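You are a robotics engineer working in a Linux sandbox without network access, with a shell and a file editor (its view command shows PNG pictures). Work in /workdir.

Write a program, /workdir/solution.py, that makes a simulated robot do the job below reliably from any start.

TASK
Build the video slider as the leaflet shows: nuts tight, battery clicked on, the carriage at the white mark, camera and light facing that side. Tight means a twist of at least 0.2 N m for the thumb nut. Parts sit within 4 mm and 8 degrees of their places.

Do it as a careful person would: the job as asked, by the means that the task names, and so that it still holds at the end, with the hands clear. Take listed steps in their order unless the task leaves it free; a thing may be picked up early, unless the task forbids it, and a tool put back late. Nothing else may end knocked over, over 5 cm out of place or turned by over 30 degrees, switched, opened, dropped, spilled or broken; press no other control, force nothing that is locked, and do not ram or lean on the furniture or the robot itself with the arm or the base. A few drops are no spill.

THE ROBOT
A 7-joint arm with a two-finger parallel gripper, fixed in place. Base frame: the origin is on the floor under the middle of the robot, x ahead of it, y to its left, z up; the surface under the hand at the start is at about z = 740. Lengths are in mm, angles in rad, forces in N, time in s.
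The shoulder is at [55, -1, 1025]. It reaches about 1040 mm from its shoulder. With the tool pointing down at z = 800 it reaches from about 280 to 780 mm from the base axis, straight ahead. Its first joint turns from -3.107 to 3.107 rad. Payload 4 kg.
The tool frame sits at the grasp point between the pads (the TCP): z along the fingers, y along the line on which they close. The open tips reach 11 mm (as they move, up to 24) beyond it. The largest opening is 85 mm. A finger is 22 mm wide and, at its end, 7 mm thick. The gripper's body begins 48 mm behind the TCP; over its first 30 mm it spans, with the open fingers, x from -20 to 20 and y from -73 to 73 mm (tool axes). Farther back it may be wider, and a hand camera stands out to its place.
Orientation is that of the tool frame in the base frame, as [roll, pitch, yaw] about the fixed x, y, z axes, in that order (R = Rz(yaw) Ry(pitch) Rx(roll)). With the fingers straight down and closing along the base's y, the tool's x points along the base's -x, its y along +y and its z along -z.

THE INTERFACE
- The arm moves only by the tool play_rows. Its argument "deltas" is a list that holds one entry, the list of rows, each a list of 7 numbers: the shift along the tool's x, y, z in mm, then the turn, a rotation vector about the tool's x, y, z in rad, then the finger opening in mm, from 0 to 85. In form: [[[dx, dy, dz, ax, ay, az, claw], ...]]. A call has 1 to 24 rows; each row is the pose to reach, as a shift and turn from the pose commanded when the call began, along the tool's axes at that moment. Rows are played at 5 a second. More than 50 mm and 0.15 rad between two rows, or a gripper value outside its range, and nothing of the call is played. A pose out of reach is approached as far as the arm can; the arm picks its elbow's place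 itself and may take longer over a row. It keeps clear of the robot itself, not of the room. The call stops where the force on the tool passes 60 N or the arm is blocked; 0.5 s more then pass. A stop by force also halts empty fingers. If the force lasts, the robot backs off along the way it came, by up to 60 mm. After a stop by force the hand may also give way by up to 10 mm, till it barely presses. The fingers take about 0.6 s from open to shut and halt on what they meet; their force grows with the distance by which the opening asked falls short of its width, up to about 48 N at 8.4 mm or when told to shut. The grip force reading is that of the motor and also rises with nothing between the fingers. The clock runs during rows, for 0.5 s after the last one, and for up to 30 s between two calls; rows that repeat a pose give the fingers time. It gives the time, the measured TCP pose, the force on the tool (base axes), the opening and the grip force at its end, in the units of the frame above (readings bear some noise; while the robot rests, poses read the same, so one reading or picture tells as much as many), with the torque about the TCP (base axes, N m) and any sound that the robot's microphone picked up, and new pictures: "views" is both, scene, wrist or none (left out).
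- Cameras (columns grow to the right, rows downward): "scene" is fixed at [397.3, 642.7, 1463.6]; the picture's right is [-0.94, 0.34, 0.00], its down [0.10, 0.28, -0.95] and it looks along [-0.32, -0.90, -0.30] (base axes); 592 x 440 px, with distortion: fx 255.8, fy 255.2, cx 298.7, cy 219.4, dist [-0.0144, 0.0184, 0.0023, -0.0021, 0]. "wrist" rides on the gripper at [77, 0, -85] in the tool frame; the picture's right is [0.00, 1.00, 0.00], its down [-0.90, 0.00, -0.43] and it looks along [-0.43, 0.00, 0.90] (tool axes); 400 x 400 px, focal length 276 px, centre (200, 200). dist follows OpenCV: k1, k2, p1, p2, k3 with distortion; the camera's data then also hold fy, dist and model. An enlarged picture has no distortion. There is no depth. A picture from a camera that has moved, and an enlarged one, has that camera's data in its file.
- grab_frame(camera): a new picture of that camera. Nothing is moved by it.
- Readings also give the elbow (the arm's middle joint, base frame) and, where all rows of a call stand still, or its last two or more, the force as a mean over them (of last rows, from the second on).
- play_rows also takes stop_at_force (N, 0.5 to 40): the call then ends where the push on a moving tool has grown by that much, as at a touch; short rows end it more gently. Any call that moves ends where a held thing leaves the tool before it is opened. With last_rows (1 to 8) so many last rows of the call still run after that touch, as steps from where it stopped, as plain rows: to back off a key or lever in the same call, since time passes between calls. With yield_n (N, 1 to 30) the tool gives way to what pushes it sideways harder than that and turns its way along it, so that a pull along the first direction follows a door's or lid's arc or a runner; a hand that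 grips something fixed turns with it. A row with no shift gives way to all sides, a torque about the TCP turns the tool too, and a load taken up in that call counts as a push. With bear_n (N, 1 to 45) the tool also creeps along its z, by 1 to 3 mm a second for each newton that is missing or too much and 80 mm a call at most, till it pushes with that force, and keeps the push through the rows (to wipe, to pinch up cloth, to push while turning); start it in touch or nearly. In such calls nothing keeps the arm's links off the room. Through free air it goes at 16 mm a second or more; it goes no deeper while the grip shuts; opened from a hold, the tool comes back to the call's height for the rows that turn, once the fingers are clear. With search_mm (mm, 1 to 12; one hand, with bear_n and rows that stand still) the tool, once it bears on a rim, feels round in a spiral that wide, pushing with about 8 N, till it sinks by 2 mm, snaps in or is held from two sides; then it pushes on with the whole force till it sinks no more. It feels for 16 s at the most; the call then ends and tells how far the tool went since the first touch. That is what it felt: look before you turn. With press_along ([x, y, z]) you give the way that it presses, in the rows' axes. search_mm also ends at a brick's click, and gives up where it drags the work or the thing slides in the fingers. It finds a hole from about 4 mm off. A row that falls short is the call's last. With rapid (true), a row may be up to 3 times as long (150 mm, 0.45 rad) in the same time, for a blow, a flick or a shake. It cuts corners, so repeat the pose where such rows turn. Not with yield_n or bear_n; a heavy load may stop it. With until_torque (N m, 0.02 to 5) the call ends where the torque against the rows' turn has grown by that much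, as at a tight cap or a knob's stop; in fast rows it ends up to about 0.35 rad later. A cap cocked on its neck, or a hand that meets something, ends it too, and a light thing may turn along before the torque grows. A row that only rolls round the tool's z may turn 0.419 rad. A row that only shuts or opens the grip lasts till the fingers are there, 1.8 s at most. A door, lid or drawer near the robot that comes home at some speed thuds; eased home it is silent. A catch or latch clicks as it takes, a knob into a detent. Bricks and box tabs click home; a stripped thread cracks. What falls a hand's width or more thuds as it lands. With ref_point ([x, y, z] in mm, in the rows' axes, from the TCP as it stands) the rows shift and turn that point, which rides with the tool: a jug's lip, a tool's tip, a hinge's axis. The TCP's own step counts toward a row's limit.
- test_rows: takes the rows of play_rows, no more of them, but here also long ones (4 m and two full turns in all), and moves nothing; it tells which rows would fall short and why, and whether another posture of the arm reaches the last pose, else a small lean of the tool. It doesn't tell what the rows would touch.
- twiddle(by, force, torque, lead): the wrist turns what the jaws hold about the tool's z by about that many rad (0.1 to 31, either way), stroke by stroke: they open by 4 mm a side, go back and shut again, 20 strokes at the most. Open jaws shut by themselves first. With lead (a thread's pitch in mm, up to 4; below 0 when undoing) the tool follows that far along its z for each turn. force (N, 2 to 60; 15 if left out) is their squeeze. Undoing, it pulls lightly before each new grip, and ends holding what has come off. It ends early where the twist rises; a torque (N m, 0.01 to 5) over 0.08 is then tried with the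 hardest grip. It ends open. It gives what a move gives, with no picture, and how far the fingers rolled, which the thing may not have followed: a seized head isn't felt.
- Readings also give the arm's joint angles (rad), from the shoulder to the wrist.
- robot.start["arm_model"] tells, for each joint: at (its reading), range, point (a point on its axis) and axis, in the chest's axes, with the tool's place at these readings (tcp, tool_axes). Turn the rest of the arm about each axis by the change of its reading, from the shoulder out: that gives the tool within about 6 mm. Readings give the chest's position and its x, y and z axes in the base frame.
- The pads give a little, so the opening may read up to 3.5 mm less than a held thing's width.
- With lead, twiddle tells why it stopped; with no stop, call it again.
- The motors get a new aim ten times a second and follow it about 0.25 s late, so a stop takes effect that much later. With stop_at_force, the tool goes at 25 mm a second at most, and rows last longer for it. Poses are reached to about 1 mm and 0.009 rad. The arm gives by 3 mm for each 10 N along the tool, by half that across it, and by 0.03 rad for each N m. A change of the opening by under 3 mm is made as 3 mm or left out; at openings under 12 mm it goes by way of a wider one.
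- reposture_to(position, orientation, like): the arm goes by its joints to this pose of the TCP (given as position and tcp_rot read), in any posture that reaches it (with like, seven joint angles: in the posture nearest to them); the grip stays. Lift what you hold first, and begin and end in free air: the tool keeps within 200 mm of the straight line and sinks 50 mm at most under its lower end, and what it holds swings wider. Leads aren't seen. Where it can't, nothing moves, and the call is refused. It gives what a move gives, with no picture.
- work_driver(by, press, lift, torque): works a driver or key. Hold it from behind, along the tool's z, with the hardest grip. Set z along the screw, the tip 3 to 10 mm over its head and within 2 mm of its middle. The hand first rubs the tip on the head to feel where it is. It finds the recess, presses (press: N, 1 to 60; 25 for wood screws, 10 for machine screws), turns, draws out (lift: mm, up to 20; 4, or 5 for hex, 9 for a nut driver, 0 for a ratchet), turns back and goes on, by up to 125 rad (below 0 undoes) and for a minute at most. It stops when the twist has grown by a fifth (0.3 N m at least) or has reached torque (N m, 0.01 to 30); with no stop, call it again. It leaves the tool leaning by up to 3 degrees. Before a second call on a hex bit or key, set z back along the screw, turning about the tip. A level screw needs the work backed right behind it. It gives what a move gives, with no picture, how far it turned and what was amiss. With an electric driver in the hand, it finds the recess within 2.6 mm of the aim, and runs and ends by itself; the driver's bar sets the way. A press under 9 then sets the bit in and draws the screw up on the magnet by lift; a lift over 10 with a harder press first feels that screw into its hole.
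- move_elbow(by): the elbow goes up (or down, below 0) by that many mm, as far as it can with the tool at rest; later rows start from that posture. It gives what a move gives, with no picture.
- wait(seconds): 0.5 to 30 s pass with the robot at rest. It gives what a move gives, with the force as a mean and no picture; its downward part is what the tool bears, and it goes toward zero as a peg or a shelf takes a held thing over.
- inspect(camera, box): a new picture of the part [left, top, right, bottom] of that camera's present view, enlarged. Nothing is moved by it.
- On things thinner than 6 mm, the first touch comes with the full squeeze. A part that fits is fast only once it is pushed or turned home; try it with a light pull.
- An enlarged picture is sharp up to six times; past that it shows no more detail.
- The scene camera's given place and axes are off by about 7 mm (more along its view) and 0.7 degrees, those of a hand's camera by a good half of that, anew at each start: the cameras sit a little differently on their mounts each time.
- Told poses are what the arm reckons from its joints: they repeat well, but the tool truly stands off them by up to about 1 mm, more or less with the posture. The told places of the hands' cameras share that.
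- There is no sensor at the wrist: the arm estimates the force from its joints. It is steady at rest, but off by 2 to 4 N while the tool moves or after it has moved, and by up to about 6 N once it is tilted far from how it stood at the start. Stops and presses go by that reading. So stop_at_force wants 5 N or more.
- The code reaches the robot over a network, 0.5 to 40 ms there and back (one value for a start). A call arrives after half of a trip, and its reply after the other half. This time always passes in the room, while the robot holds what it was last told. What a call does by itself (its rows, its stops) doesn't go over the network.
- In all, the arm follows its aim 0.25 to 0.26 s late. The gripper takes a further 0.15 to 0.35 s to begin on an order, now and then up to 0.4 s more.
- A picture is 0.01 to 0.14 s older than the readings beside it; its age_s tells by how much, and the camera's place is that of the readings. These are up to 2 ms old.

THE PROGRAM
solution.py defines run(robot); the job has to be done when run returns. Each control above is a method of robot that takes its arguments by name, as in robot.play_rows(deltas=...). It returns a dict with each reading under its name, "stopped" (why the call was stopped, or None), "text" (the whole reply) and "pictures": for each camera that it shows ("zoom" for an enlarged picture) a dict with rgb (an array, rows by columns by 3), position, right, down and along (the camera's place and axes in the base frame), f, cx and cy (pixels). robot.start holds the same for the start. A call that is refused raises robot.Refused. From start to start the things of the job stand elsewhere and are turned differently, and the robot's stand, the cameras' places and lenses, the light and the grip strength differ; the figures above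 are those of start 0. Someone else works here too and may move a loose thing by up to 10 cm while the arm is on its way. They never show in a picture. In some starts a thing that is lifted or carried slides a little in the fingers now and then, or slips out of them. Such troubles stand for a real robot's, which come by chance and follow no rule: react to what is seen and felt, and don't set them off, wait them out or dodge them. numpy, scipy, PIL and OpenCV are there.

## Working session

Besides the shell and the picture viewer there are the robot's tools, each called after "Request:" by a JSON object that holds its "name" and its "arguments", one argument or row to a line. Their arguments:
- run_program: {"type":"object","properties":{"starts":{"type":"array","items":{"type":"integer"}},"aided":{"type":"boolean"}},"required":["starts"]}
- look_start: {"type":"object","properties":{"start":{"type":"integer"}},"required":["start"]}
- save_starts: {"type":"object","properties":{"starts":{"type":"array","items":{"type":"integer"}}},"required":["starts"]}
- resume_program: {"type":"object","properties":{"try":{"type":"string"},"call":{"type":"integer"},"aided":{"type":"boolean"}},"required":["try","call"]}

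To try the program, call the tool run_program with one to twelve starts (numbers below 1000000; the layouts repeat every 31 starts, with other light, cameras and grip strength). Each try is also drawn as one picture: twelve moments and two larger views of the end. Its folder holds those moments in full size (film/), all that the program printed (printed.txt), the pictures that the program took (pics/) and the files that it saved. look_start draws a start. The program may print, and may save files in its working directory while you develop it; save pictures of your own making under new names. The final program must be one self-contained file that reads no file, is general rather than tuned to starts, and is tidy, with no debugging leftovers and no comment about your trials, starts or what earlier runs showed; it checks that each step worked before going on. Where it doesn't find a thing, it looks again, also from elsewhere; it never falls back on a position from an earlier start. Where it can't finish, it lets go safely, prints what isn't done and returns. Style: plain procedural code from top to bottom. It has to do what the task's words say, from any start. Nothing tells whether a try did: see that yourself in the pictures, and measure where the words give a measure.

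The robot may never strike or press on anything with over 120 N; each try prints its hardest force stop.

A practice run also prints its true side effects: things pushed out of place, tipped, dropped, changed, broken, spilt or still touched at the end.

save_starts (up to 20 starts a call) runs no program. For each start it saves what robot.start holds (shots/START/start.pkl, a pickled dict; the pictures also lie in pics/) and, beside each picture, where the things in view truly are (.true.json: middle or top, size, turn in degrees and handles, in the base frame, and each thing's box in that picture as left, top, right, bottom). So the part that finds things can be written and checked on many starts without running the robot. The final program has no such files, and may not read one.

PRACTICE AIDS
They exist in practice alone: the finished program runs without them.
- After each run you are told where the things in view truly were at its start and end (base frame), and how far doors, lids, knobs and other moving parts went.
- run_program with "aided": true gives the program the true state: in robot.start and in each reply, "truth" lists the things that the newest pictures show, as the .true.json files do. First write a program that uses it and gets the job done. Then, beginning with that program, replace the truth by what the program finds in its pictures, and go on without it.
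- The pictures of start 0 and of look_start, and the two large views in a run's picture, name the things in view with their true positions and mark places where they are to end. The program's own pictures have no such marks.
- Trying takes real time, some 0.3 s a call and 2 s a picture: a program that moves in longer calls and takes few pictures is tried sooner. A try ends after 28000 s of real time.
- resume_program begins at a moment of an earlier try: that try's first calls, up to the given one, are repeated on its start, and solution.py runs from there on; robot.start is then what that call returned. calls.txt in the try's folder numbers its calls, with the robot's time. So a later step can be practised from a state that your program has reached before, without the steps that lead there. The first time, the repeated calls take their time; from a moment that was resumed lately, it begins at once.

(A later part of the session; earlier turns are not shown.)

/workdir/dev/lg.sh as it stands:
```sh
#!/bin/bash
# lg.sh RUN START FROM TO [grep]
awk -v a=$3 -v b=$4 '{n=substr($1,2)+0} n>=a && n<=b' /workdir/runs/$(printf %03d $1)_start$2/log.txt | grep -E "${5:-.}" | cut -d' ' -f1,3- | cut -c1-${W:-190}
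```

Request:
{"name": "run_program", "arguments": {
  "starts": [62,63,67,70,73,74,76,77,80,81]
}}

```text
start 62: the program ran to its end; ended at 1899 s after 770 calls; force stops 0; side effects: none; picture: runs/026_start62/film.png
truly, at the start (base frame, mm): slider base middle [486.0, -421.0, 770.0], turned -137.0 degrees; rod saddle middle [578.0, -96.0, 750.0], turned -48.0 degrees; slider rod middle [291.0, -274.0, 759.0], turned -135.0 degrees; rod clamp middle [513.0, -232.0, 748.0], turned -38.0 degrees; rod saddle middle [488.0, -115.0, 750.0], turned 146.0 degrees; slider rod middle [324.0, -308.0, 759.0], turned -135.0 degrees; rod clamp middle [621.0, -131.0, 748.0], turned 147.0 degrees; carriage middle [415.0, -349.0, 753.0], turned -140.0 degrees; bubble level middle [598.0, -416.0, 748.0], turned 23.0 degrees; camera riser middle [719.0, -299.0, 756.0], turned -44.0 degrees; mini camera middle [294.0, -661.0, 764.0], turned -38.0 degrees; accessory post middle [150.0, -516.0, 780.0], turned -115.0 degrees; accessory post middle [123.0, -575.0, 780.0], turned -115.0 degrees; memory drive middle [402.0, -637.0, 766.0], turned 178.0 degrees; microphone middle [558.0, -503.0, 770.0], turned 178.0 degrees; windscreen middle [377.0, -769.0, 761.0], turned -9.0 degrees
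truly, at the end (base frame, mm): slider base middle [486.0, -421.0, 770.0], turned -137.0 degrees; rod saddle middle [370.0, -530.0, 762.0], turned -137.0 degrees; slider rod middle [498.0, -435.0, 772.0], turned -137.0 degrees; rod clamp middle [370.0, -530.0, 780.0], turned -138.0 degrees; slider rod middle [474.0, -408.0, 772.0], turned 43.0 degrees; rod clamp middle [602.0, -312.0, 780.0], turned 41.0 degrees; carriage middle [487.0, -421.0, 787.0], turned -137.0 degrees; bubble level middle [521.0, -388.0, 803.0], turned 45.0 degrees; camera riser middle [487.0, -421.0, 808.0], turned -137.0 degrees; mini camera middle [483.0, -417.0, 840.0], turned -137.0 degrees; accessory post middle [545.0, -367.0, 819.0], turned -137.0 degrees; accessory post middle [428.0, -476.0, 819.0], turned -46.0 degrees; memory drive middle [453.0, -453.0, 810.0], turned -136.0 degrees; microphone middle [545.0, -367.0, 868.0], turned 133.0 degrees; windscreen middle [545.0, -367.0, 889.0], turned 24.0 degrees; cube light middle [426.0, -473.0, 860.0], turned -136.0 degrees
Trouble: a move was stopped (stopped in row 5: the held thing left the tool; the commanded pose is now the measured one).
The slider is built.

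start 63: the program ran to its end; ended at 1996 s after 769 calls; force stops 0; side effects: none; picture: runs/026_start63/film.png
truly, at the start (base frame, mm): slider base middle [451.0, 414.0, 770.0], turned 133.0 degrees; rod saddle middle [205.0, 437.0, 750.0], turned 29.0 degrees; slider rod middle [268.0, 234.0, 759.0], turned -45.0 degrees; rod clamp middle [163.0, 511.0, 748.0], turned 131.0 degrees; rod saddle middle [106.0, 397.0, 750.0], turned -91.0 degrees; slider rod middle [302.0, 268.0, 759.0], turned -45.0 degrees; rod clamp middle [290.0, 603.0, 748.0], turned -142.0 degrees; carriage middle [404.0, 287.0, 753.0], turned -37.0 degrees; bubble level middle [411.0, 664.0, 748.0], turned -105.0 degrees; camera riser middle [307.0, 441.0, 756.0], turned -54.0 degrees; mini camera middle [607.0, 203.0, 764.0], turned 163.0 degrees; accessory post middle [543.0, 80.0, 780.0], turned -54.0 degrees; accessory post middle [582.0, 27.0, 780.0], turned -54.0 degrees; memory drive middle [623.0, -18.0, 766.0], turned 151.0 degrees; microphone middle [761.0, 191.0, 770.0], turned -135.0 degrees; windscreen middle [727.0, 112.0, 761.0], turned -81.0 degrees
truly, at the end (base frame, mm): slider base middle [451.0, 414.0, 770.0], turned 133.0 degrees; rod saddle middle [343.0, 531.0, 762.0], turned 133.0 degrees; slider rod middle [438.0, 402.0, 772.0], turned 133.0 degrees; rod clamp middle [560.0, 298.0, 780.0], turned -48.0 degrees; rod saddle middle [560.0, 298.0, 762.0], turned -47.0 degrees; slider rod middle [464.0, 427.0, 772.0], turned -47.0 degrees; rod clamp middle [342.0, 531.0, 780.0], turned 131.0 degrees; carriage middle [451.0, 415.0, 787.0], turned 133.0 degrees; bubble level middle [485.0, 380.0, 803.0], turned -52.0 degrees; camera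 riser middle [451.0, 415.0, 808.0], turned -137.0 degrees; mini camera middle [456.0, 420.0, 840.0], turned 134.0 degrees; accessory post middle [506.0, 357.0, 819.0], turned 133.0 degrees; accessory post middle [397.0, 473.0, 819.0], turned -135.0 degrees; memory drive middle [420.0, 448.0, 810.0], turned -47.0 degrees; microphone middle [506.0, 357.0, 868.0], turned -137.0 degrees; windscreen middle [506.0, 357.0, 889.0], turned 25.0 degrees
The slider is built.

start 67: the program ran to its end; ended at 1838 s after 747 calls; force stops 0; side effects: none; picture: runs/026_start67/film.png
truly, at the start (base frame, mm): slider base middle [499.0, -486.0, 770.0], turned -132.0 degrees; rod saddle middle [580.0, -186.0, 750.0], turned 68.0 degrees; slider rod middle [319.0, -306.0, 759.0], turned -135.0 degrees; rod clamp middle [740.0, -418.0, 748.0], turned -87.0 degrees; rod saddle middle [638.0, -298.0, 750.0], turned 116.0 degrees; slider rod middle [353.0, -340.0, 759.0], turned -135.0 degrees; rod clamp middle [637.0, -161.0, 748.0], turned 35.0 degrees; carriage middle [428.0, -406.0, 753.0], turned -133.0 degrees; bubble level middle [690.0, -151.0, 748.0], turned -142.0 degrees; camera riser middle [506.0, -273.0, 756.0], turned 96.0 degrees; mini camera middle [353.0, -682.0, 764.0], turned 166.0 degrees; accessory post middle [212.0, -527.0, 780.0], turned -136.0 degrees; accessory post middle [165.0, -572.0, 780.0], turned -136.0 degrees; memory drive middle [276.0, -720.0, 766.0], turned -49.0 degrees; microphone middle [573.0, -528.0, 770.0], turned -167.0 degrees; windscreen middle [229.0, -747.0, 761.0], turned 144.0 degrees
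truly, at the end (base frame, mm): slider base middle [499.0, -485.0, 770.0], turned -132.0 degrees; rod saddle middle [392.0, -603.0, 762.0], turned 48.0 degrees; slider rod middle [512.0, -498.0, 772.0], turned -132.0 degrees; rod clamp middle [392.0, -602.0, 780.0], turned -135.0 degrees; rod saddle middle [606.0, -368.0, 762.0], turned -132.0 degrees; slider rod middle [486.0, -473.0, 772.0], turned -132.0 degrees; rod clamp middle [606.0, -369.0, 780.0], turned 45.0 degrees; carriage middle [500.0, -486.0, 787.0], turned -132.0 degrees; bubble level middle [532.0, -450.0, 803.0], turned 73.0 degrees; camera riser middle [500.0, -486.0, 808.0], turned 48.0 degrees; mini camera middle [495.0, -482.0, 840.0], turned -132.0 degrees; accessory post middle [446.0, -545.0, 819.0], turned 48.0 degrees; accessory post middle [554.0, -427.0, 819.0], turned 138.0 degrees; memory drive middle [469.0, -519.0, 810.0], turned 48.0 degrees; microphone middle [554.0, -426.0, 868.0], turned -132.0 degrees; windscreen middle [554.0, -426.0, 889.0], turned 171.0 degrees
The slider is built.

start 70: the program ran to its end; ended at 2094 s after 856 calls; force stops 0; side effects: none; picture: runs/026_start70/film.png
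truly, at the start (base frame, mm): slider base middle [474.0, -509.0, 770.0], turned -135.0 degrees; rod saddle middle [537.0, -292.0, 750.0], turned -132.0 degrees; slider rod middle [339.0, -299.0, 759.0], turned -134.0 degrees; rod clamp middle [477.0, -216.0, 748.0], turned 132.0 degrees; rod saddle middle [553.0, -148.0, 750.0], turned -179.0 degrees; slider rod middle [513.0, -566.0, 747.0], turned -133.0 degrees; rod clamp middle [609.0, -211.0, 748.0], turned -129.0 degrees; carriage middle [431.0, -400.0, 753.0], turned 53.0 degrees; bubble level middle [606.0, -308.0, 748.0], turned -129.0 degrees; camera riser middle [798.0, -473.0, 756.0], turned 116.0 degrees; mini camera middle [308.0, -696.0, 764.0], turned -169.0 degrees; accessory post middle [181.0, -573.0, 780.0], turned -139.0 degrees; accessory post middle [132.0, -616.0, 780.0], turned -139.0 degrees; memory drive middle [38.0, -627.0, 766.0], turned -87.0 degrees; microphone middle [272.0, -611.0, 770.0], turned -111.0 degrees; windscreen middle [177.0, -833.0, 761.0], turned -164.0 degrees
truly, at the end (base frame, mm): slider base middle [473.0, -509.0, 770.0], turned -135.0 degrees; rod saddle middle [361.0, -622.0, 762.0], turned -135.0 degrees; slider rod middle [461.0, -496.0, 772.0], turned 45.0 degrees; rod clamp middle [361.0, -622.0, 780.0], turned 44.0 degrees; rod saddle middle [586.0, -396.0, 762.0], turned 45.0 degrees; slider rod middle [486.0, -522.0, 772.0], turned -135.0 degrees; rod clamp middle [586.0, -396.0, 780.0], turned 44.0 degrees; carriage middle [475.0, -509.0, 787.0], turned -135.0 degrees; bubble level middle [509.0, -475.0, 803.0], turned 159.0 degrees; mini camera middle [471.0, -505.0, 840.0], turned -135.0 degrees; accessory post middle [531.0, -453.0, 819.0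], turned 136.0 degrees; accessory post middle [418.0, -566.0, 819.0], turned 45.0 degrees; microphone middle [531.0, -453.0, 868.0], turned -44.0 degrees; windscreen middle [531.0, -453.0, 889.0], turned -127.0 degrees; cube light middle [416.0, -563.0, 860.0], turned -135.0 degrees; colour filter middle [408.0, -555.0, 870.0], turned 45.0 degrees
Trouble: the clamp is no longer where it was.
The slider is built.

start 73: the program ran to its end; ended at 1922 s after 764 calls; force stops 0; side effects: none; picture: runs/026_start73/film.png
truly, at the start (base frame, mm): slider base middle [491.0, -436.0, 770.0], turned -135.0 degrees; rod saddle middle [500.0, -145.0, 750.0], turned 156.0 degrees; slider rod middle [312.0, -300.0, 759.0], turned -135.0 degrees; rod clamp middle [591.0, -200.0, 748.0], turned -148.0 degrees; rod saddle middle [490.0, -304.0, 750.0], turned 86.0 degrees; slider rod middle [346.0, -333.0, 759.0], turned -135.0 degrees; rod clamp middle [597.0, -110.0, 748.0], turned 27.0 degrees; carriage middle [371.0, -413.0, 753.0], turned -136.0 degrees; bubble level middle [604.0, -487.0, 748.0], turned 73.0 degrees; camera riser middle [521.0, -58.0, 756.0], turned -96.0 degrees; mini camera middle [308.0, -643.0, 764.0], turned -110.0 degrees; accessory post middle [188.0, -502.0, 780.0], turned -143.0 degrees; accessory post middle [137.0, -541.0, 780.0], turned -143.0 degrees; memory drive middle [343.0, -730.0, 766.0], turned 32.0 degrees; microphone middle [59.0, -570.0, 770.0], turned -180.0 degrees; windscreen middle [407.0, -753.0, 761.0], turned -153.0 degrees
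truly, at the end (base frame, mm): slider base middle [491.0, -436.0, 770.0], turned -135.0 degrees; rod saddle middle [605.0, -325.0, 762.0], turned -136.0 degrees; slider rod middle [480.0, -423.0, 772.0], turned -135.0 degrees; rod clamp middle [605.0, -325.0, 780.0], turned -138.0 degrees; slider rod middle [504.0, -450.0, 772.0], turned 45.0 degrees; rod clamp middle [378.0, -548.0, 780.0], turned 43.0 degrees; carriage middle [492.0, -437.0, 787.0], turned -135.0 degrees; bubble level middle [527.0, -403.0, 803.0], turned 4.0 degrees; camera riser middle [493.0, -437.0, 808.0], turned 45.0 degrees; mini camera middle [489.0, -432.0, 840.0], turned -135.0 degrees; accessory post middle [550.0, -380.0, 819.0], turned 135.0 degrees; memory drive middle [460.0, -469.0, 810.0], turned 45.0 degrees; microphone middle [550.0, -380.0, 868.0], turned 135.0 degrees; windscreen middle [550.0, -381.0, 889.0], turned -128.0 degrees; cube light middle [432.0, -490.0, 860.0], turned -136.0 degrees; colour filter middle [425.0, -482.0, 870.0], turned 44.0 degrees
The slider is built.

start 74: the program ran to its end; ended at 478 s after 427 calls; force stops 0; side effects: none; picture: runs/026_start74/film.png
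truly, at the start (base frame, mm): slider base middle [509.0, -332.0, 770.0], turned -135.0 degrees; rod saddle middle [513.0, -158.0, 750.0], turned 173.0 degrees; slider rod middle [323.0, -170.0, 759.0], turned -131.0 degrees; rod clamp middle [834.0, -225.0, 748.0], turned -84.0 degrees; rod saddle middle [612.0, -109.0, 750.0], turned 158.0 degrees; slider rod middle [360.0, -201.0, 759.0], turned -131.0 degrees; rod clamp middle [538.0, 26.0, 748.0], turned -165.0 degrees; carriage middle [406.0, -296.0, 753.0], turned -142.0 degrees; bubble level middle [605.0, -38.0, 748.0], turned 111.0 degrees; camera riser middle [724.0, -259.0, 756.0], turned 58.0 degrees; mini camera middle [322.0, -516.0, 764.0], turned -138.0 degrees; accessory post middle [189.0, -418.0, 780.0], turned -133.0 degrees; accessory post middle [145.0, -465.0, 780.0], turned -133.0 degrees; memory drive middle [225.0, -672.0, 766.0], turned 123.0 degrees; microphone middle [515.0, -455.0, 770.0], turned -34.0 degrees; windscreen middle [346.0, -656.0, 761.0], turned -79.0 degrees
truly, at the end (base frame, mm): slider base middle [509.0, -332.0, 770.0], turned -135.0 degrees; rod saddle middle [513.0, -158.0, 750.0], turned 173.0 degrees; slider rod middle [323.0, -170.0, 759.0], turned -131.0 degrees; rod clamp middle [834.0, -225.0, 748.0], turned -84.0 degrees; rod saddle middle [612.0, -109.0, 750.0], turned 158.0 degrees; slider rod middle [360.0, -201.0, 759.0], turned -131.0 degrees; rod clamp middle [538.0, 26.0, 748.0], turned -165.0 degrees; carriage middle [406.0, -296.0, 753.0], turned -142.0 degrees; bubble level middle [605.0, -38.0, 748.0], turned 111.0 degrees; camera riser middle [724.0, -259.0, 756.0], turned 58.0 degrees; mini camera middle [322.0, -516.0, 764.0], turned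 -138.0 degrees; accessory post middle [189.0, -418.0, 780.0], turned -133.0 degrees; accessory post middle [145.0, -465.0, 780.0], turned -133.0 degrees; memory drive middle [225.0, -672.0, 766.0], turned 123.0 degrees; microphone middle [515.0, -455.0, 770.0], turned -34.0 degrees; windscreen middle [346.0, -656.0, 761.0], turned -79.0 degrees
Trouble: the base cannot be found.
Trouble: the base cannot be found.
Not done: right saddle, left saddle, back rod, front rod, right clamp, left clamp, right nut, left nut, carriage, level, riser, drive, left post, right post, camera, light, microphone, battery, filter, windscreen.

start 76: the program ran to its end; ended at 1971 s after 791 calls; force stops 0; side effects: none; picture: runs/026_start76/film.png
truly, at the start (base frame, mm): slider base middle [475.0, -431.0, 770.0], turned -134.0 degrees; rod saddle middle [717.0, -310.0, 750.0], turned 121.0 degrees; slider rod middle [312.0, -255.0, 759.0], turned -135.0 degrees; rod clamp middle [479.0, -264.0, 748.0], turned -61.0 degrees; rod saddle middle [570.0, -60.0, 750.0], turned 22.0 degrees; slider rod middle [346.0, -289.0, 759.0], turned -135.0 degrees; rod clamp middle [542.0, -227.0, 748.0], turned -115.0 degrees; carriage middle [351.0, -409.0, 753.0], turned -140.0 degrees; bubble level middle [725.0, -210.0, 748.0], turned -157.0 degrees; camera riser middle [507.0, -133.0, 756.0], turned 45.0 degrees; mini camera middle [338.0, -636.0, 764.0], turned -157.0 degrees; accessory post middle [192.0, -498.0, 780.0], turned -151.0 degrees; accessory post middle [135.0, -529.0, 780.0], turned -151.0 degrees; memory drive middle [202.0, -649.0, 766.0], turned -106.0 degrees; microphone middle [377.0, -703.0, 770.0], turned -155.0 degrees; windscreen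 middle [498.0, -532.0, 761.0], turned 171.0 degrees
truly, at the end (base frame, mm): slider base middle [474.0, -431.0, 770.0], turned -134.0 degrees; rod saddle middle [585.0, -317.0, 762.0], turned -134.0 degrees; slider rod middle [488.0, -444.0, 772.0], turned -134.0 degrees; rod clamp middle [364.0, -546.0, 780.0], turned 45.0 degrees; rod saddle middle [363.0, -546.0, 762.0], turned 46.0 degrees; slider rod middle [463.0, -418.0, 772.0], turned 46.0 degrees; rod clamp middle [586.0, -318.0, 780.0], turned 44.0 degrees; carriage middle [475.0, -432.0, 787.0], turned -134.0 degrees; bubble level middle [508.0, -398.0, 803.0], turned 101.0 degrees; camera riser middle [475.0, -433.0, 808.0], turned 136.0 degrees; mini camera middle [471.0, -428.0, 840.0], turned -134.0 degrees; accessory post middle [531.0, -375.0, 819.0], turned 46.0 degrees; accessory post middle [419.0, -490.0, 819.0], turned 46.0 degrees; memory drive middle [443.0, -466.0, 810.0], turned -134.0 degrees; microphone middle [531.0, -375.0, 868.0], turned -134.0 degrees; windscreen middle [531.0, -375.0, 889.0], turned 175.0 degrees
Trouble: a move was stopped (stopped in row 5: the held thing left the tool; the commanded pose is now the measured one).
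Trouble: the riser is no longer where it was.
The slider is built.

start 77: the program ran to its end; ended at 2039 s after 818 calls; force stops 0; side effects: none; picture: runs/026_start77/film.png
truly, at the start (base frame, mm): slider base middle [418.0, -500.0, 770.0], turned -134.0 degrees; rod saddle middle [436.0, -307.0, 750.0], turned -75.0 degrees; slider rod middle [206.0, -352.0, 759.0], turned -135.0 degrees; rod clamp middle [523.0, -213.0, 748.0], turned 171.0 degrees; rod saddle middle [592.0, -262.0, 750.0], turned 129.0 degrees; slider rod middle [240.0, -386.0, 759.0], turned -135.0 degrees; rod clamp middle [443.0, -138.0, 748.0], turned 69.0 degrees; carriage middle [337.0, -447.0, 753.0], turned -137.0 degrees; bubble level middle [419.0, -198.0, 748.0], turned 80.0 degrees; camera riser middle [433.0, -633.0, 756.0], turned 103.0 degrees; mini camera middle [225.0, -684.0, 764.0], turned -148.0 degrees; accessory post middle [110.0, -584.0, 780.0], turned -136.0 degrees; accessory post middle [63.0, -629.0, 780.0], turned -136.0 degrees; memory drive middle [223.0, -770.0, 766.0], turned 92.0 degrees; microphone middle [373.0, -709.0, 770.0], turned -143.0 degrees; windscreen middle [224.0, -570.0, 761.0], turned -90.0 degrees
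truly, at the end (base frame, mm): slider base middle [418.0, -500.0, 770.0], turned -134.0 degrees; rod saddle middle [527.0, -385.0, 762.0], turned 46.0 degrees; slider rod middle [406.0, -488.0, 772.0], turned 47.0 degrees; rod clamp middle [309.0, -616.0, 780.0], turned 45.0 degrees; rod saddle middle [309.0, -616.0, 762.0], turned -133.0 degrees; slider rod middle [431.0, -513.0, 772.0], turned 47.0 degrees; rod clamp middle [527.0, -385.0, 780.0], turned 44.0 degrees; carriage middle [418.0, -501.0, 787.0], turned -133.0 degrees; bubble level middle [452.0, -467.0, 803.0], turned 10.0 degrees; mini camera middle [414.0, -497.0, 840.0], turned -133.0 degrees; accessory post middle [473.0, -443.0, 819.0], turned -133.0 degrees; accessory post middle [363.0, -560.0, 819.0], turned -133.0 degrees; memory drive middle [387.0, -535.0, 810.0], turned -134.0 degrees; microphone middle [473.0, -444.0, 868.0], turned -133.0 degrees; windscreen middle [473.0, -444.0, 889.0], turned 32.0 degrees; cube light middle [360.0, -557.0, 860.0], turned -134.0 degrees
Trouble: a move was stopped (stopped in row 7: the held thing left the tool; the commanded pose is now the measured one).
Trouble: the clamp is no longer where it was.
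The slider is built.

start 80: the program ran to its end; ended at 1887 s after 750 calls; force stops 0; side effects: none; picture: runs/026_start80/film.png
truly, at the start (base frame, mm): slider base middle [588.0, -218.0, 770.0], turned -93.0 degrees; rod saddle middle [386.0, 8.0, 750.0], turned -110.0 degrees; slider rod middle [321.0, -213.0, 759.0], turned -92.0 degrees; rod clamp middle [317.0, 86.0, 748.0], turned -39.0 degrees; rod saddle middle [654.0, 61.0, 750.0], turned 3.0 degrees; slider rod middle [369.0, -214.0, 759.0], turned -92.0 degrees; rod clamp middle [573.0, 79.0, 748.0], turned -164.0 degrees; carriage middle [451.0, -293.0, 753.0], turned -82.0 degrees; bubble level middle [699.0, 71.0, 748.0], turned -171.0 degrees; camera riser middle [752.0, 19.0, 756.0], turned 156.0 degrees; mini camera middle [551.0, -458.0, 764.0], turned -40.0 degrees; accessory post middle [372.0, -452.0, 780.0], turned -89.0 degrees; accessory post middle [373.0, -517.0, 780.0], turned -89.0 degrees; memory drive middle [468.0, -484.0, 766.0], turned -152.0 degrees; microphone middle [688.0, -503.0, 770.0], turned 173.0 degrees; windscreen middle [457.0, -597.0, 761.0], turned -5.0 degrees
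truly, at the end (base frame, mm): slider base middle [588.0, -218.0, 770.0], turned -93.0 degrees; rod saddle middle [579.0, -378.0, 762.0], turned -93.0 degrees; slider rod middle [606.0, -220.0, 772.0], turned 87.0 degrees; rod clamp middle [598.0, -59.0, 780.0], turned 85.0 degrees; rod saddle middle [597.0, -60.0, 762.0], turned 87.0 degrees; slider rod middle [570.0, -217.0, 772.0], turned -93.0 degrees; rod clamp middle [579.0, -377.0, 780.0], turned -95.0 degrees; carriage middle [589.0, -219.0, 787.0], turned -93.0 degrees; bubble level middle [592.0, -172.0, 803.0], turned 71.0 degrees; camera riser middle [589.0, -219.0, 808.0], turned -3.0 degrees; mini camera middle [583.0, -219.0, 840.0], turned -94.0 degrees; accessory post middle [594.0, -139.0, 819.0], turned 87.0 degrees; accessory post middle [584.0, -299.0, 819.0], turned 177.0 degrees; memory drive middle [586.0, -265.0, 810.0], turned 87.0 degrees; microphone middle [594.0, -139.0, 868.0], turned 176.0 degrees; windscreen middle [594.0, -139.0, 889.0], turned 73.0 degrees
The slider is built.

start 81: the program ran to its end; ended at 1901 s after 765 calls; force stops 0; side effects: none; picture: runs/026_start81/film.png
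truly, at the start (base frame, mm): slider base middle [500.0, -407.0, 770.0], turned -139.0 degrees; rod saddle middle [487.0, -109.0, 750.0], turned 115.0 degrees; slider rod middle [286.0, -285.0, 759.0], turned -137.0 degrees; rod clamp middle [516.0, -177.0, 748.0], turned -98.0 degrees; rod saddle middle [528.0, -25.0, 750.0], turned -172.0 degrees; slider rod middle [318.0, -320.0, 759.0], turned -137.0 degrees; rod clamp middle [641.0, -194.0, 748.0], turned -156.0 degrees; carriage middle [402.0, -366.0, 753.0], turned -135.0 degrees; bubble level middle [582.0, -107.0, 748.0], turned -124.0 degrees; camera riser middle [678.0, -360.0, 756.0], turned 70.0 degrees; mini camera middle [357.0, -629.0, 764.0], turned -54.0 degrees; accessory post middle [158.0, -508.0, 780.0], turned -132.0 degrees; accessory post middle [114.0, -556.0, 780.0], turned -132.0 degrees; memory drive middle [120.0, -674.0, 766.0], turned 73.0 degrees; microphone middle [232.0, -666.0, 770.0], turned 144.0 degrees; windscreen middle [340.0, -773.0, 761.0], turned -119.0 degrees
truly, at the end (base frame, mm): slider base middle [500.0, -406.0, 770.0], turned -139.0 degrees; rod saddle middle [620.0, -302.0, 762.0], turned -139.0 degrees; slider rod middle [512.0, -420.0, 772.0], turned -139.0 degrees; rod clamp middle [381.0, -511.0, 780.0], turned -141.0 degrees; rod saddle middle [380.0, -512.0, 762.0], turned -139.0 degrees; slider rod middle [489.0, -393.0, 772.0], turned 41.0 degrees; rod clamp middle [621.0, -302.0, 780.0], turned -140.0 degrees; carriage middle [502.0, -406.0, 787.0], turned -139.0 degrees; bubble level middle [539.0, -375.0, 803.0], turned -2.0 degrees; camera riser middle [503.0, -406.0, 808.0], turned 131.0 degrees; mini camera middle [499.0, -400.0, 840.0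], turned -139.0 degrees; accessory post middle [563.0, -353.0, 819.0], turned 42.0 degrees; accessory post middle [442.0, -459.0, 819.0], turned 41.0 degrees; memory drive middle [467.0, -436.0, 810.0], turned 41.0 degrees; microphone middle [563.0, -353.0, 868.0], turned -138.0 degrees; windscreen middle [563.0, -354.0, 889.0], turned -70.0 degrees
The slider is built.
```

```bash
cd /workdir; W=170 dev/lg.sh 26 74 0 230 | head -40; cat src/40_vision.py
```

```text
#2 fit1 first carriage q 0.74 [405.8 -298.5 738.4] 
#2 fit2 first carriage q 0.36 [362.2 -332.4 739.3] 
#4 fit3 first carriage q 0.90 [405.6 -296.8 738.3] 
#6 fit4 calibrate carriage q 0.98 [405 -297.5 740.2] 
#8 fit5 calibrate carriage q 0.95 [406.1 -297.5 740.2] 
#10 fit6 calibrate carriage q 0.52 [407.3 -296.6 738.5] 
#12 fit7 calibrate carriage q 0.97 [407 -296.2 740.3] 
#14 fit8 calibrate carriage q 0.86 [405.9 -295.7 739] 
#16 fit9 calibrate carriage q 0.97 [405.4 -295.5 739.6] 
#16 mount [-0.47 1.66 0.32] [2.59 5.06 -4.08] cast [0.85 1 1.13]
#77 fit10 overview carriage q 0 [406 -296.6 740.1] 
#77 survey base ((0.19 [509 -333 740]) (0.14 [699 -415 740]) (0.13 [335 -161 740]))
#137 spotted base ((0.22 [509 -333 740] [0 -0 1]) (0.15 [479 -363 740] [0 -0 1]) (0.14 [269 -227 740] [-0 -0 1]) (0.12 [335 -161 740] [0 0 1]))
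#137 spotted base ()
#198 spotted base ((0.37 [509 -333 740] [-0 -0 1]) (0.19 [479 -363 740] [-0 0 1]) (0.14 [430 -411 739] [0 0 1]) (0.12 [330 -165 740] [0 0 1]))
#207 fit11 examine base q 0.24 [508.9 -332.7 739.2] 4 
#207 spotted base ()
#207 TROUBLE the base cannot be found
#209 fit12 first carriage q 0.38 [394.1 -303.8 736] 
#209 fit13 first carriage q 0.29 [452.7 -258 736.9] 
#211 fit14 first carriage q 0.93 [405.8 -297.5 737.6] 
#211 fit15 first carriage q 0.41 [441.5 -269.5 739.2] 
#214 fit16 first carriage q 0.46 [360.4 -346.4 736.1] 
#214 fit17 first carriage q 0.40 [-53.6 -444.5 740.6] 
#217 fit18 first carriage q 0.34 [831.6 6.8 742] 
#217 fit19 first carriage q 0.36 [648.1 -265.4 738.9] 
#220 fit20 first carriage q 0.36 [-180.4 -686.8 730.2] 
#220 fit21 first carriage q 0.07 [-58.6 -529.8 741.6] 
#223 fit22 first carriage q 0.89 [406 -296 738.7] 
#225 fit23 calibrate carriage q 0.99 [406 -296.7 740.2] 
#227 fit24 calibrate carriage q 0.97 [406 -296.5 740.1] 
#229 fit25 calibrate carriage q 0.36 [406.2 -296.7 739.2] 


# ---------------------------------------------------------------- pictures

NOMINAL_MOUNT = pose((76.87, 0, -84.43), (-0.3489, -0.3489, 1.5425))
SLACK = 0.5  # how far the camera may be from its told place, anew in each picture


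def frame(tool, lens):
    """What the hand camera takes in with the tool at that pose: a picture without its pixels."""
    return SimpleNamespace(tool=tool, opening=state.opening, f=lens['f'], size=len(lens['rgb']), cache={},
                           centre=np.array([lens['cx'], lens['cy']]) - 0.5, load=None)


def develop(data):
    """A picture of the hand camera, with the tool's pose from both the reading and the camera's data."""
    told = pose(data['position'], Rotation.from_matrix(
        np.column_stack([data['right'], data['down'], data['along']])).as_rotvec())
    read = state.tool @ NOMINAL_MOUNT
    state.camera_gaps.append([*(read[:3, 3] - told[:3, 3]), *turn_of(read @ inv(told))])
    gap = np.mean(state.camera_gaps, axis=0)
    tool = moved(told, gap[:3], gap[3:]) @ inv(NOMINAL_MOUNT)
    tool[:3, 3] = (tool[:3, 3] + state.tool[:3, 3]) / 2
    smooth = cv2.GaussianBlur(np.asarray(data['rgb'], np.float32), (0, 0), 0.8)
    grain = max(1.0, float(np.median(norm(smooth[::4, 1:] - smooth[::4, :-1], axis=2))))
    picture = frame(tool, data)
    picture.smooth, picture.grain, picture.place = smooth, grain, state.tool[:3, 3]
    log_picture(picture)
    return picture


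def camera_of(picture):
    return picture.tool @ state.mount


def eye_of(picture):
    return camera_of(picture)[:3, 3]


def project(picture, points):
    local = apply(inv(camera_of(picture)), points)
    return local[..., :2] / np.maximum(local[..., 2:], 1) * picture.f + picture.centre


def pixel_size(picture, point):
    return norm(point - eye_of(picture)) / picture.f


def sample(image, pixels, smooth=cv2.INTER_NEAREST):
    if not pixels.size:
        return np.zeros(pixels.shape[:-1] + image.shape[2:], image.dtype)
    grid = np.clip(pixels, -9, 9999).astype(np.float32).reshape(len(pixels), -1, 2)
    return cv2.remap(image, grid, None, smooth).reshape(pixels.shape[:-1] + image.shape[2:])


def open_view(picture):
    """One where the picture shows the room, zero at the border, on the fingers and on a load in them."""
    if 'open' not in picture.cache:
        mask = np.zeros((picture.size, picture.size), np.uint8)
        mask[3:-3, 3:-3] = 1
        fingers = hand(picture.opening).fingers
        for solid in fingers.solids:
            corners = corners_of(solid)
            corners += 0.6 * np.sign(corners - corners.mean(axis=0))
            outline = cv2.convexHull(project(picture, apply(picture.tool, corners)).astype(np.int32))
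            cv2.fillConvexPoly(mask, outline, 0)
        if picture.load is not None:
            cv2.fillConvexPoly(mask, cv2.convexHull(project(picture, picture.load).astype(np.int32)), 0)
        picture.cache['open'] = mask
    return picture.cache['open']


def in_view(picture, points):
    return sample(open_view(picture), project(picture, points)) > 0


def colour_masks(picture):
    """For each pixel, one bit for each of the colours that it may have."""
    if 'colours' not in picture.cache:
        hue, saturation, value = cv2.split(cv2.cvtColor(picture.smooth / state.cast, cv2.COLOR_RGB2HSV))
        bright = np.percentile(value[::4, ::4], 85)
        vivid = saturation * value > 12
        masks = [vivid & ((hue - low) % 360 < high - low) & (saturation > {'wood': 0.1, 'orange': 0.5}.get(name, 0.22))
                 for name, (low, high) in HUES.items()]
        plain = (saturation < 0.22) | ~vivid
        masks += [plain, plain & (value < 0.72 * bright), plain & (value > 0.6 * bright)]
        glare = (picture.smooth[..., :2].min(axis=2) > 235) & (picture.smooth[..., 2] <= picture.smooth[..., 1])
        masks[COLOURS.index('gold')] |= glare
        picture.cache['colours'] = sum(mask.astype(np.uint16) << k for k, mask in enumerate(masks))
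    return picture.cache['colours']


def edge_field(picture, blur):
    """Edge directions as doubled angles, of length 127 on a clear edge, spread by that many pixels."""
    level = int(round(2 * np.log2(max(blur, 0.5))))
    if level not in picture.cache:
        blur = 2 ** (level / 2)
        image = picture.smooth if blur < 2 else cv2.GaussianBlur(picture.smooth, (0, 0), blur / 2 - 0.3)
        gx, gy = (cv2.Scharr(image, cv2.CV_32F, *d, scale=max(blur / 2, 1) / 32) for d in ((1, 0), (0, 1)))
        xx, yy, xy = (gx * gx).sum(axis=2), (gy * gy).sum(axis=2), (gx * gy).sum(axis=2)
        mask = open_view(picture).astype(np.float32)
        gain = mask / (xx + yy + (3 + 1.5 * picture.grain) ** 2)
        field = cv2.GaussianBlur(np.dstack([(xx - yy) * gain, 2 * xy * gain]), (0, 0), blur)
        picture.cache[level] = np.round(127 * np.dstack([field, mask])).astype(np.int8)
    return picture.cache[level]


def edge_mask(picture):
    if 'edges' not in picture.cache:
        picture.cache['edges'] = (norm(edge_field(picture, 1)[..., :2] / 127, axis=2) > 0.45).astype(np.uint8)
    return picture.cache['edges']


def doubled(picture, points, across):
    """The doubled angle, in the picture, of the direction across each edge."""
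    along = np.cross(across, unit(points - eye_of(picture)))
    u, v = unit(project(picture, points + along) - project(picture, points)).T
    return np.stack([v * v - u * u, -2 * u * v], axis=-1)


# ---------------------------------------------------------------- fitting a model to pictures

def unblocked(picture, points, blockers):
    """Which points show in the picture, with the blockers (body, pose) standing in the room."""
    free, eye = in_view(picture, points), eye_of(picture)
    for body, T in blockers:
        middle = apply(T, body.middle) - eye
        near = np.flatnonzero(free & (norm(np.cross(unit(points - eye), middle), axis=1) < body.radius))
        if len(near):
            free[near] = ~hidden(body.solids, apply(inv(T), points[near]), apply(inv(T), eye))
    return free


def visible_edges(body, T, picture, blockers=()):
    points, across, weight = contour(body, apply(inv(T), eye_of(picture)))
    points, across = apply(T, points), across @ T[:3, :3].T
    free = unblocked(picture, points, blockers)
    return points[free], across[free], weight[free], weight[free].sum() / max(weight.sum(), 1e-6)


def match_edges(picture, points, across, reach):
    """How far across each model edge the picture's nearest sharp edge lies, and how clear it is. Shadows are soft."""
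    size = pixel_size(picture, points.mean(axis=0))
    step = max(size / 2, reach / 20)
    count, wide = int(reach / step) + 1, max(int(round(5 * size / step)), 4)
    offsets = np.arange(-count - wide, count + wide + 1) * step
    along = np.cross(across, unit(points - eye_of(picture)))
    profile = sum(sample(picture.smooth, project(picture, (points + side * along)[:, None] + across[:, None]
                                                 * offsets[:, None]), cv2.INTER_CUBIC) for side in (-0.6, 0, 0.6)) / 3
    change = (profile[:, 2:] - profile[:, :-2])[:, wide - 2:2 - wide]
    slope = norm(change, axis=2)
    inner = slope[:, 1:-1]
    ramp = ((profile[:, 2 * wide:] - profile[:, :-2 * wide]) * unit(change[:, 1:-1])).sum(axis=2) / wide
    tops = (inner >= slope[:, 2:]) * (inner > slope[:, :-2]) * np.clip(4 - 5 * ramp / (inner + 1e-6), 0, 1)
    merit = tops * inner / (inner + 8 + 3 * picture.grain) * np.exp(-(offsets[wide:-wide] / reach) ** 2)
    rows, best = np.arange(len(points)), merit.argmax(axis=1)
    before, at, after = slope[rows, best], slope[rows, best + 1], slope[rows, best + 2]
    between = (before - after) / 2 / np.minimum(before - 2 * at + after, -1e-6)
    gap = offsets[best + wide] + step * np.clip(between, -1, 1)
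    return gap, tops[rows, best] * at ** 2 / (at ** 2 + (2 + 2 * picture.grain) ** 2)


def edge_terms(body, T, picture, reach, blockers=()):
    """Edge points, the directions across them, their gaps to the picture's edges, and robust weights."""
    points, across, weight, _ = visible_edges(body, T, picture, blockers)
    if not len(points):
        return points, across, weight, weight
    size = pixel_size(picture, points.mean(axis=0))
    reach = max(reach, 2 * size)
    gap, clear = match_edges(picture, points, across, reach)
    trust = min(0.3, 14 / weight.sum()) / (0.12 ** 2 + (0.4 * size) ** 2)
    return points, across, gap, trust * weight * clear / (1 + (gap / (0.4 * reach)) ** 2) ** 2


def fit(body, T, pictures, play, blockers=(), reaches=(3, 2, 1.5, 1, 0.7, 0.7), about=None):
    """The pose near T that fits the pictures best.

    play tells how far the pose may be off: three shifts and three turns in the frame `about`,
    which by default has the base's axes and lies in the middle of the body.
    """
    about = pose(apply(T, body.middle)) if about is None else about
    slack = SLACK if len(pictures) > 1 else 1e-3
    stiffness = np.diag(1 / np.square([*play, *[slack] * 3 * len(pictures)]))
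    change, start = np.zeros(len(stiffness)), inv(about) @ T
    for reach in reaches:
        normal, pull = stiffness.copy(), -stiffness @ change
        for k, picture in enumerate(pictures):
            index = np.r_[:6, 6 + 3 * k:9 + 3 * k]
            seen = moved(T, about[:3, :3] @ change[index[6:]])
            points, across, gap, weight = edge_terms(body, seen, picture, reach, blockers)
            across = across @ about[:3, :3]
            slopes = np.hstack([across, np.cross(apply(inv(about), points) - change[:3], across), across])
            normal[np.ix_(index, index)] += slopes.T @ (slopes * weight[:, None])
            pull[index] += slopes.T @ (weight * gap)
        change += np.linalg.solve(normal, pull)
        T = about @ pose(change[:3], change[3:6]) @ start
    return T


def fit_around(body, T, pictures, play, blockers, spread=2.2, about=None):
    """Fits from T and from poses round it, so that a neighbour's edge or a highlight does not catch the model."""
    starts = [T] + [moved(T, spread * bearing(a)) for a in spaced(0, TURN, TURN / 6)]
    if body.radius > LONG and play[5] > 0.01:
        starts += [T @ pose(side * spread * Y, end * spread / body.radius * Z) for side in SIDES for end in SIDES]
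    fits = [fit(body, U, pictures, play, blockers, np.geomspace(spread, 0.5, 5), about) for U in starts]
    return max(fits, key=lambda U: support(body, U, pictures, blockers).edges - 0.015 * norm((U - T)[:3, 3]))


def as_seen(body, T, pictures, blockers):
    """The pose for each of several pictures, shifted within the slack where they are sharp enough to show it."""
    return [fit(body, T, [picture], (SLACK,) * 3 + (1e-4,) * 3, blockers, (1.3, 0.7))
            if len(pictures) > 1 and pixel_size(picture, T[:3, 3]) < 0.7 else T for picture in pictures]


def support(body, T, pictures, blockers=()):
    """The shares of a model's visible edges and colours that the pictures bear out, and how much of it shows.

    Edges that run across most of the others count more.
    """
    edges, colours, shown = np.array([0, 1e-6]), np.array([0, 1e-6]), 0.0
    for picture, T in zip(pictures, as_seen(body, T, pictures, blockers)):
        points, across, weight, share = visible_edges(body, T, picture, blockers)
        if not len(points):
            continue
        near = max(0.4, max(1.1, 0.003 * picture.f) * pixel_size(picture, points.mean(axis=0)))
        gap, clear = match_edges(picture, points, across, 2 * near)
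        found = unit(sample(edge_field(picture, 1), project(picture, points + across * gap[:, None]))[:, :2] / 127)
        ways = doubled(picture, points, across)
        aligned = (found * ways).sum(axis=1) > 0.75
        weight = weight / (1.2 + ways @ (weight @ ways) / (weight.sum() + 1e-6))
        edges += weight @ (aligned * (abs(gap) < near) * np.minimum(1.5 * clear, 1)), weight.sum()
        shown += share
        eye = apply(inv(T), eye_of(picture))
        facing = (unit(eye - body.skin[:, :3]) * body.skin[:, 3:]).sum(axis=1)
        index = np.flatnonzero(facing > 0.2)[::len(facing) // 500 + 1]
        spots = apply(T, body.skin[index, :3])
        area = facing[index] * unblocked(picture, spots, blockers) * ~hidden(body.solids, body.skin[index, :3], eye)
        colours += area @ (sample(colour_masks(picture), project(picture, spots)) >> body.colours[index] & 1), area.sum()
    return SimpleNamespace(edges=edges[0] / edges[1], matched=edges[0], colours=colours[0] / colours[1], shown=shown)


def quality(body, T, pictures, blockers=()):
    """One number from 0 to 1 for how surely the body is there."""
    found = support(body, T, pictures, blockers)
    return found.edges * min(1, found.colours / 0.6) * min(1, found.shown / 0.15)


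# ---------------------------------------------------------------- searching for a model

def template(body, eye):
    """A few evenly spread edge points of a body, as seen from about the direction of the eye."""
    key = tuple(np.round(unit(eye - body.middle) * 8).astype(int))
    if key not in body.templates:
        points, across, weight = contour(body, body.middle + unit(np.array(key, float)) * 400)
        chosen = np.searchsorted(np.cumsum(weight), spaced(0, 1, 1 / 64) * weight.sum()) if len(points) else []
        body.templates[key] = points[chosen], across[chosen]
    return body.templates[key]


def scan(body, poses, shifts, pictures, blur):
    """Tries each pose at each shift. Gives the best score at each shift and the number of its pose.

    A match counts less where it holds for the edges of one direction only.
    """
    total = np.zeros((len(poses), len(shifts)), np.float32)
    count = np.full_like(total, 16)
    for picture in pictures:
        camera, centre = camera_of(picture), shifts.mean(axis=0)
        field = edge_field(picture, blur / pixel_size(picture, poses[0][:3, 3] + centre))
        lens = np.array([[picture.f, 0, picture.centre[0]], [0, picture.f, picture.centre[1]], [0, 0, 1]])
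        lens = lens @ camera[:3, :3].T
        spread = (lens @ (shifts - centre).T).astype(np.float32)
        for k, T in enumerate(poses):
            points, across = template(body, (camera[:3, 3] - centre - T[:3, 3]) @ T[:3, :3])
            if not len(points):
                continue
            points = apply(T, points) + centre
            ways, weights = doubled(picture, points, across @ T[:3, :3].T), np.zeros((len(points), 3, 4), np.float32)
            weights[:, :2, 0], weights[:, 2, 1] = ways, 1
            weights[:, :2, 2:] = ways[:, :, None] * (ways - ways.mean(axis=0))[:, None]
            u, v, depth = spread[:, :, None] + (lens @ (points - camera[:3, 3]).T).astype(np.float32)[:, None]
            depth = np.maximum(depth, 20)
            seen = cv2.remap(field, u / depth, v / depth, cv2.INTER_NEAREST).astype(np.float32)
            sums = seen.reshape(len(shifts), -1) @ weights.reshape(-1, 4) / 127
            total[k] += sums[:, 0] - 0.6 * np.hypot(sums[:, 2], sums[:, 3])
            count[k] += sums[:, 1]
    scores = total / count
    return scores.max(axis=0), scores.argmax(axis=0)


def peaks(body, poses, shifts, pictures, step, apart, count):
    """The best few results of a scan, as (score, pose)."""
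    scores, which = scan(body, poses, shifts, pictures, step / 2)
    found = []
    while len(found) < count and scores.max() > -1:
        best = scores.argmax()
        found.append((scores[best], moved(poses[which[best]], shifts[best])))
        scores[norm(shifts - shifts[best], axis=1) < apart] = -1
    return found


def best_pictures(pictures, points, count):
    """The pictures that show most of the points, sharply and from different sides."""
    middle, chosen = points.mean(axis=0), []
    shares = np.array([in_view(p, points).mean() for p in pictures])
    merits = np.where(shares > 0.2, shares - [0.15 * pixel_size(p, middle) for p in pictures], -np.inf)
    sights = unit(np.array([eye_of(p) for p in pictures]) - middle)
    while len(chosen) < count and merits.max() > -np.inf:
        best = merits.argmax()
        chosen.append(pictures[best])
        merits -= np.maximum(0.25 - norm(sights - sights[best], axis=1), 0)
        merits[best] = -np.inf
    return chosen


def promising(body, middles, pictures):
    """Which places for the body's middle have its main colour and some edges about them."""
    colour = np.bincount(body.colours).argmax()
    votes = np.zeros(len(middles))
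    for picture in pictures:
        span = 2 * int(min(np.sort(body.high - body.low)[1] / 2 + 2, 60) / pixel_size(picture, middles.mean(axis=0))) + 1
        pixels = project(picture, middles)
        tinted = cv2.dilate((colour_masks(picture) >> colour & 1).astype(np.uint8), np.ones((span // 3 + 1,) * 2))
        edgy = cv2.dilate(edge_mask(picture), np.ones((span, span)))
        votes += sample(open_view(picture), pixels) * (sample(tinted & edgy, pixels) - 0.45)
    return votes > 0


def search(body, poses, places, step, pictures, keep, blockers=()):
    """The most likely few of the poses at the places, well apart from each other."""
    found, apart = [], min(max(4 * step, 0.7 * body.radius), 40)
    lift = np.mean([apply(T, body.middle) for T in poses], axis=0)
    for other, U in blockers:
        places = places[distance(other.solids, apply(inv(U), places + lift)) > 0]
    if not len(places):
        return []
    blocks = np.floor((places[:, :2] - places[:, :2].min(axis=0)) / (40 * step)) @ (1, 1000)
    for block in np.unique(blocks):
        shifts = places[blocks == block]
        ring = np.array([bearing(a) * (body.radius / 2 + 15 * step) for a in spaced(0, TURN, 0.7)])
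        region = np.vstack([shifts[::len(shifts) // 9 + 1], shifts.mean(axis=0) + ring])
        chosen = best_pictures(pictures, region + lift, 3)
        shifts = shifts[promising(body, shifts + lift, chosen)]
        if len(shifts):
            found += peaks(body, poses, shifts, chosen, step, apart, min(keep, 4))
    result = []
    for score, T in sorted(found, key=lambda entry: -entry[0]):
        if score > 0.08 and all(norm(apply(T, body.middle) - apply(U, body.middle)) > 0.7 * apart for U in result):
            result.append(T)
    return result[:keep]
```

```bash
cd /workdir && cat src/45_spot.py; cat dev/show.py
```

```text
# ---------------------------------------------------------------- spotting parts

SURE = 0.55


def patch(radius, step):
    """Level shifts that fill a circle."""
    line = np.arange(-(radius // step), radius // step + 1) * step
    shifts = np.array(np.meshgrid(line, line, [0.0])).reshape(3, -1).T
    return shifts[norm(shifts, axis=1) <= radius + step / 2]


def turned(kind, stance, step):
    """A stance in all its different turns about the upright through the part's middle."""
    up, middle = stance[2, :3], apply(stance, kind.body.middle) * (1, 1, 0)
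    repeats = sum(up @ S[:3, :3] @ up > 0.999 for S in kind.alike)
    reach = norm((apply(stance, kind.body.cloud) - middle)[:, :2], axis=1).max()
    return [pose(turn=Z * a) @ pose(-middle) @ stance for a in spaced(0, TURN / repeats, min(1.3 * step / reach, 0.3))]


def resting(kind, level=BENCH, leans=None):
    """The different ways in which a part can lie on a level surface, the upright one first."""
    size, ups, taken = kind.body.high - kind.body.low, [], np.zeros((0, 3))
    for up in unit(np.array([Z, X, Y, -X, -Y, -Z, *(leans or kind.leans)])):
        if abs(up) @ size < 90 and not (norm((taken - up) * np.maximum(size, 20), axis=1) < 10).any():
            ups.append(up)
            taken = np.vstack([taken, up @ np.array(kind.alike)[:, :3, :3]])
    return [pose(Z * (level - (kind.body.cloud @ up).min()), swing(up, Z) if up[2] > -1 else X * np.pi) for up in ups]


def righted(kind, T):
    """Of the poses that look like T, the most upright."""
    return max((T @ S for S in kind.alike), key=lambda U: round(U[2, 2], 6))


def play_of(kind, T):
    """A part that stands as usual is known to be level and at its height."""
    usual = any(abs(T[2, 3] - S[2, 3]) < 2 and T[2, :3] @ S[2, :3] > 0.995 for S in kind.stances)
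    return kind.play if usual else LOOSE


def blockers_of(*apart):
    """The known things, but for those, as bodies with poses."""
    return [(t.body, t.T) for t in state.things if t.T is not None and not any(t is other for other in apart)]


def upper_half(body, T):
    points = apply(T, body.cloud[::3])
    return points[points[:, 2] >= np.median(points[:, 2])]


def overlaps(kind, T, blockers):
    """Whether the upper half of a part would be inside something else; if it stands as usual, also just over it."""
    body, middle = kind.body, apply(T, kind.body.middle)
    rises = (0, 6) if play_of(kind, T) is LOOSE else (-12, -6, 0, 6)
    points = np.vstack([upper_half(body, T) + rise * Z for rise in rises])
    return any(distance(other.solids, apply(inv(U), points)).min() < -3 for other, U in blockers
               if norm(apply(U, other.middle) - middle) < body.radius + other.radius)


def coverage(body, T, pictures, blockers):
    """How much of a body the pictures take in; what shows from one place only counts less."""
    points, seen = upper_half(body, T)[::2], {}
    for picture in pictures:
        place = tuple(np.round(picture.place))
        seen[place] = seen.get(place, False) | unblocked(picture, points, blockers)
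    return np.sqrt(np.minimum(np.sum(list(seen.values()), axis=0) / min(len(seen), 2), 1)).mean()


def settle(kind, T, pictures, blockers, play, reach, turns=()):
    """The best fit of a part within reach of a rough pose, or of other turns of it, as (quality, pose)."""
    body, step = kind.body, max(reach / 6, 1.0)
    middle = apply(T, body.middle) * (1, 1, 0)
    pictures = best_pictures(pictures, apply(T, body.cloud[::7]), 5) if len(pictures) > 5 else pictures
    poses = [pose(middle, Z * a * min(reach / body.radius, 0.3)) @ pose(-middle) @ T for a in np.linspace(-1, 1, 9)]
    poses += [moved(U, middle) for U in turns]
    starts = [T] + [U for _, U in peaks(body, poses, patch(reach, step), pictures, step, 1.9 * step, 3)]
    fits = [fit(body, U, pictures, play, blockers, np.geomspace(1.5 * step, 0.6, 5)) for U in starts]
    found, T = max(((quality(body, U, pictures, blockers), U) for U in fits), key=first)
    if len(kind.alike) == 1 and len(turns):
        U = fit(body, T @ pose(turn=Z * np.pi), pictures, play, blockers)
        return max((found, T), (quality(body, U, pictures, blockers), U), key=first)
    return found, T


def evidence(body, T, pictures, blockers):
    """Like the quality, but of two poses that fit alike, the one that explains more gets more."""
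    return quality(body, T, pictures, blockers) * support(body, T, pictures, blockers).matched ** 0.5


def any_way_up(kind, middle, pictures, blockers):
    """The likeliest pose of a part that may lean on something, with its middle about that place."""
    def best_fit(starts):
        fits = [fit(body, T, pictures, ANY_WAY, blockers, np.geomspace(1.3 * step, 0.6, 9)) for T in starts]
        return max(fits, key=lambda T: evidence(body, T, pictures, blockers) * (lowest(body, T) > BENCH - 3))

    body = kind.body
    step = max(np.median(body.high - body.low) / 8, 4)
    leans = [np.sqrt(1 - z * z) * bearing(2.4 * k) + z * Z for k, z in enumerate(spaced(-1, 1, 0.002))]
    shifts = np.vstack([middle + patch(4 * step, step) + k * step * Z for k in range(-4, 5)])
    turns = [turned(kind, moved(T, -apply(T, body.middle)), step) for T in resting(kind, leans=leans)]
    T = best_fit([peaks(body, poses, shifts, pictures, step, step, 1)[0][1] for poses in turns])
    return best_fit([T @ pose(body.middle, np.pi * axis) @ pose(-body.middle) for axis in (0 * X, X, Y, Z)])


def spot(kind, stances, places, pictures, blockers, keep=6):
    """Where such a part may be, as (quality, pose), the best first. places(step) gives the places to try."""
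    step = float(np.clip(kind.body.radius / 16, 3.5, 9))
    places, results = places(step), []
    for stance in stances:
        turns = turned(kind, stance, step)
        for T in search(kind.body, turns, places, step, pictures, keep, blockers):
            found, T = settle(kind, T, pictures, blockers, play_of(kind, T), 12, turns)
            if not overlaps(kind, T, blockers):
                results.append((found * coverage(kind.body, T, pictures, blockers), T))
                if results[-1][0] > 0.75:
                    break
    return sorted(results, key=first, reverse=True)
exec(open('/workdir/dev/off.py').read())
# show.py RUN:START n1,n2-n3 [cols] [scale] [raw]
run=folder(sys.argv[1]); R=records(run); ims=[]; sc=float(sys.argv[4]) if sys.argv[4:] else 1
for a in sys.argv[2].split(','):
    a=a.split('-')
    for n in range(int(a[0]),int(a[-1])+1):
        if n not in R or R[n]['tag']=='overview': continue
        r=R[n]; pics,others=revive(run,r)
        for p in pics:
            im=overlay(p,[] if sys.argv[5:] else [(KINDS[r['name']].body,r['T'])],sc,others)
            cv2.putText(im,f"{n} {r['tag']} {r['name']} {r['q']:.2f}",(2,12),0,.45,(0,255,255),1); ims.append(im)
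grid(ims,int(sys.argv[3]) if sys.argv[3:] else 4)
```

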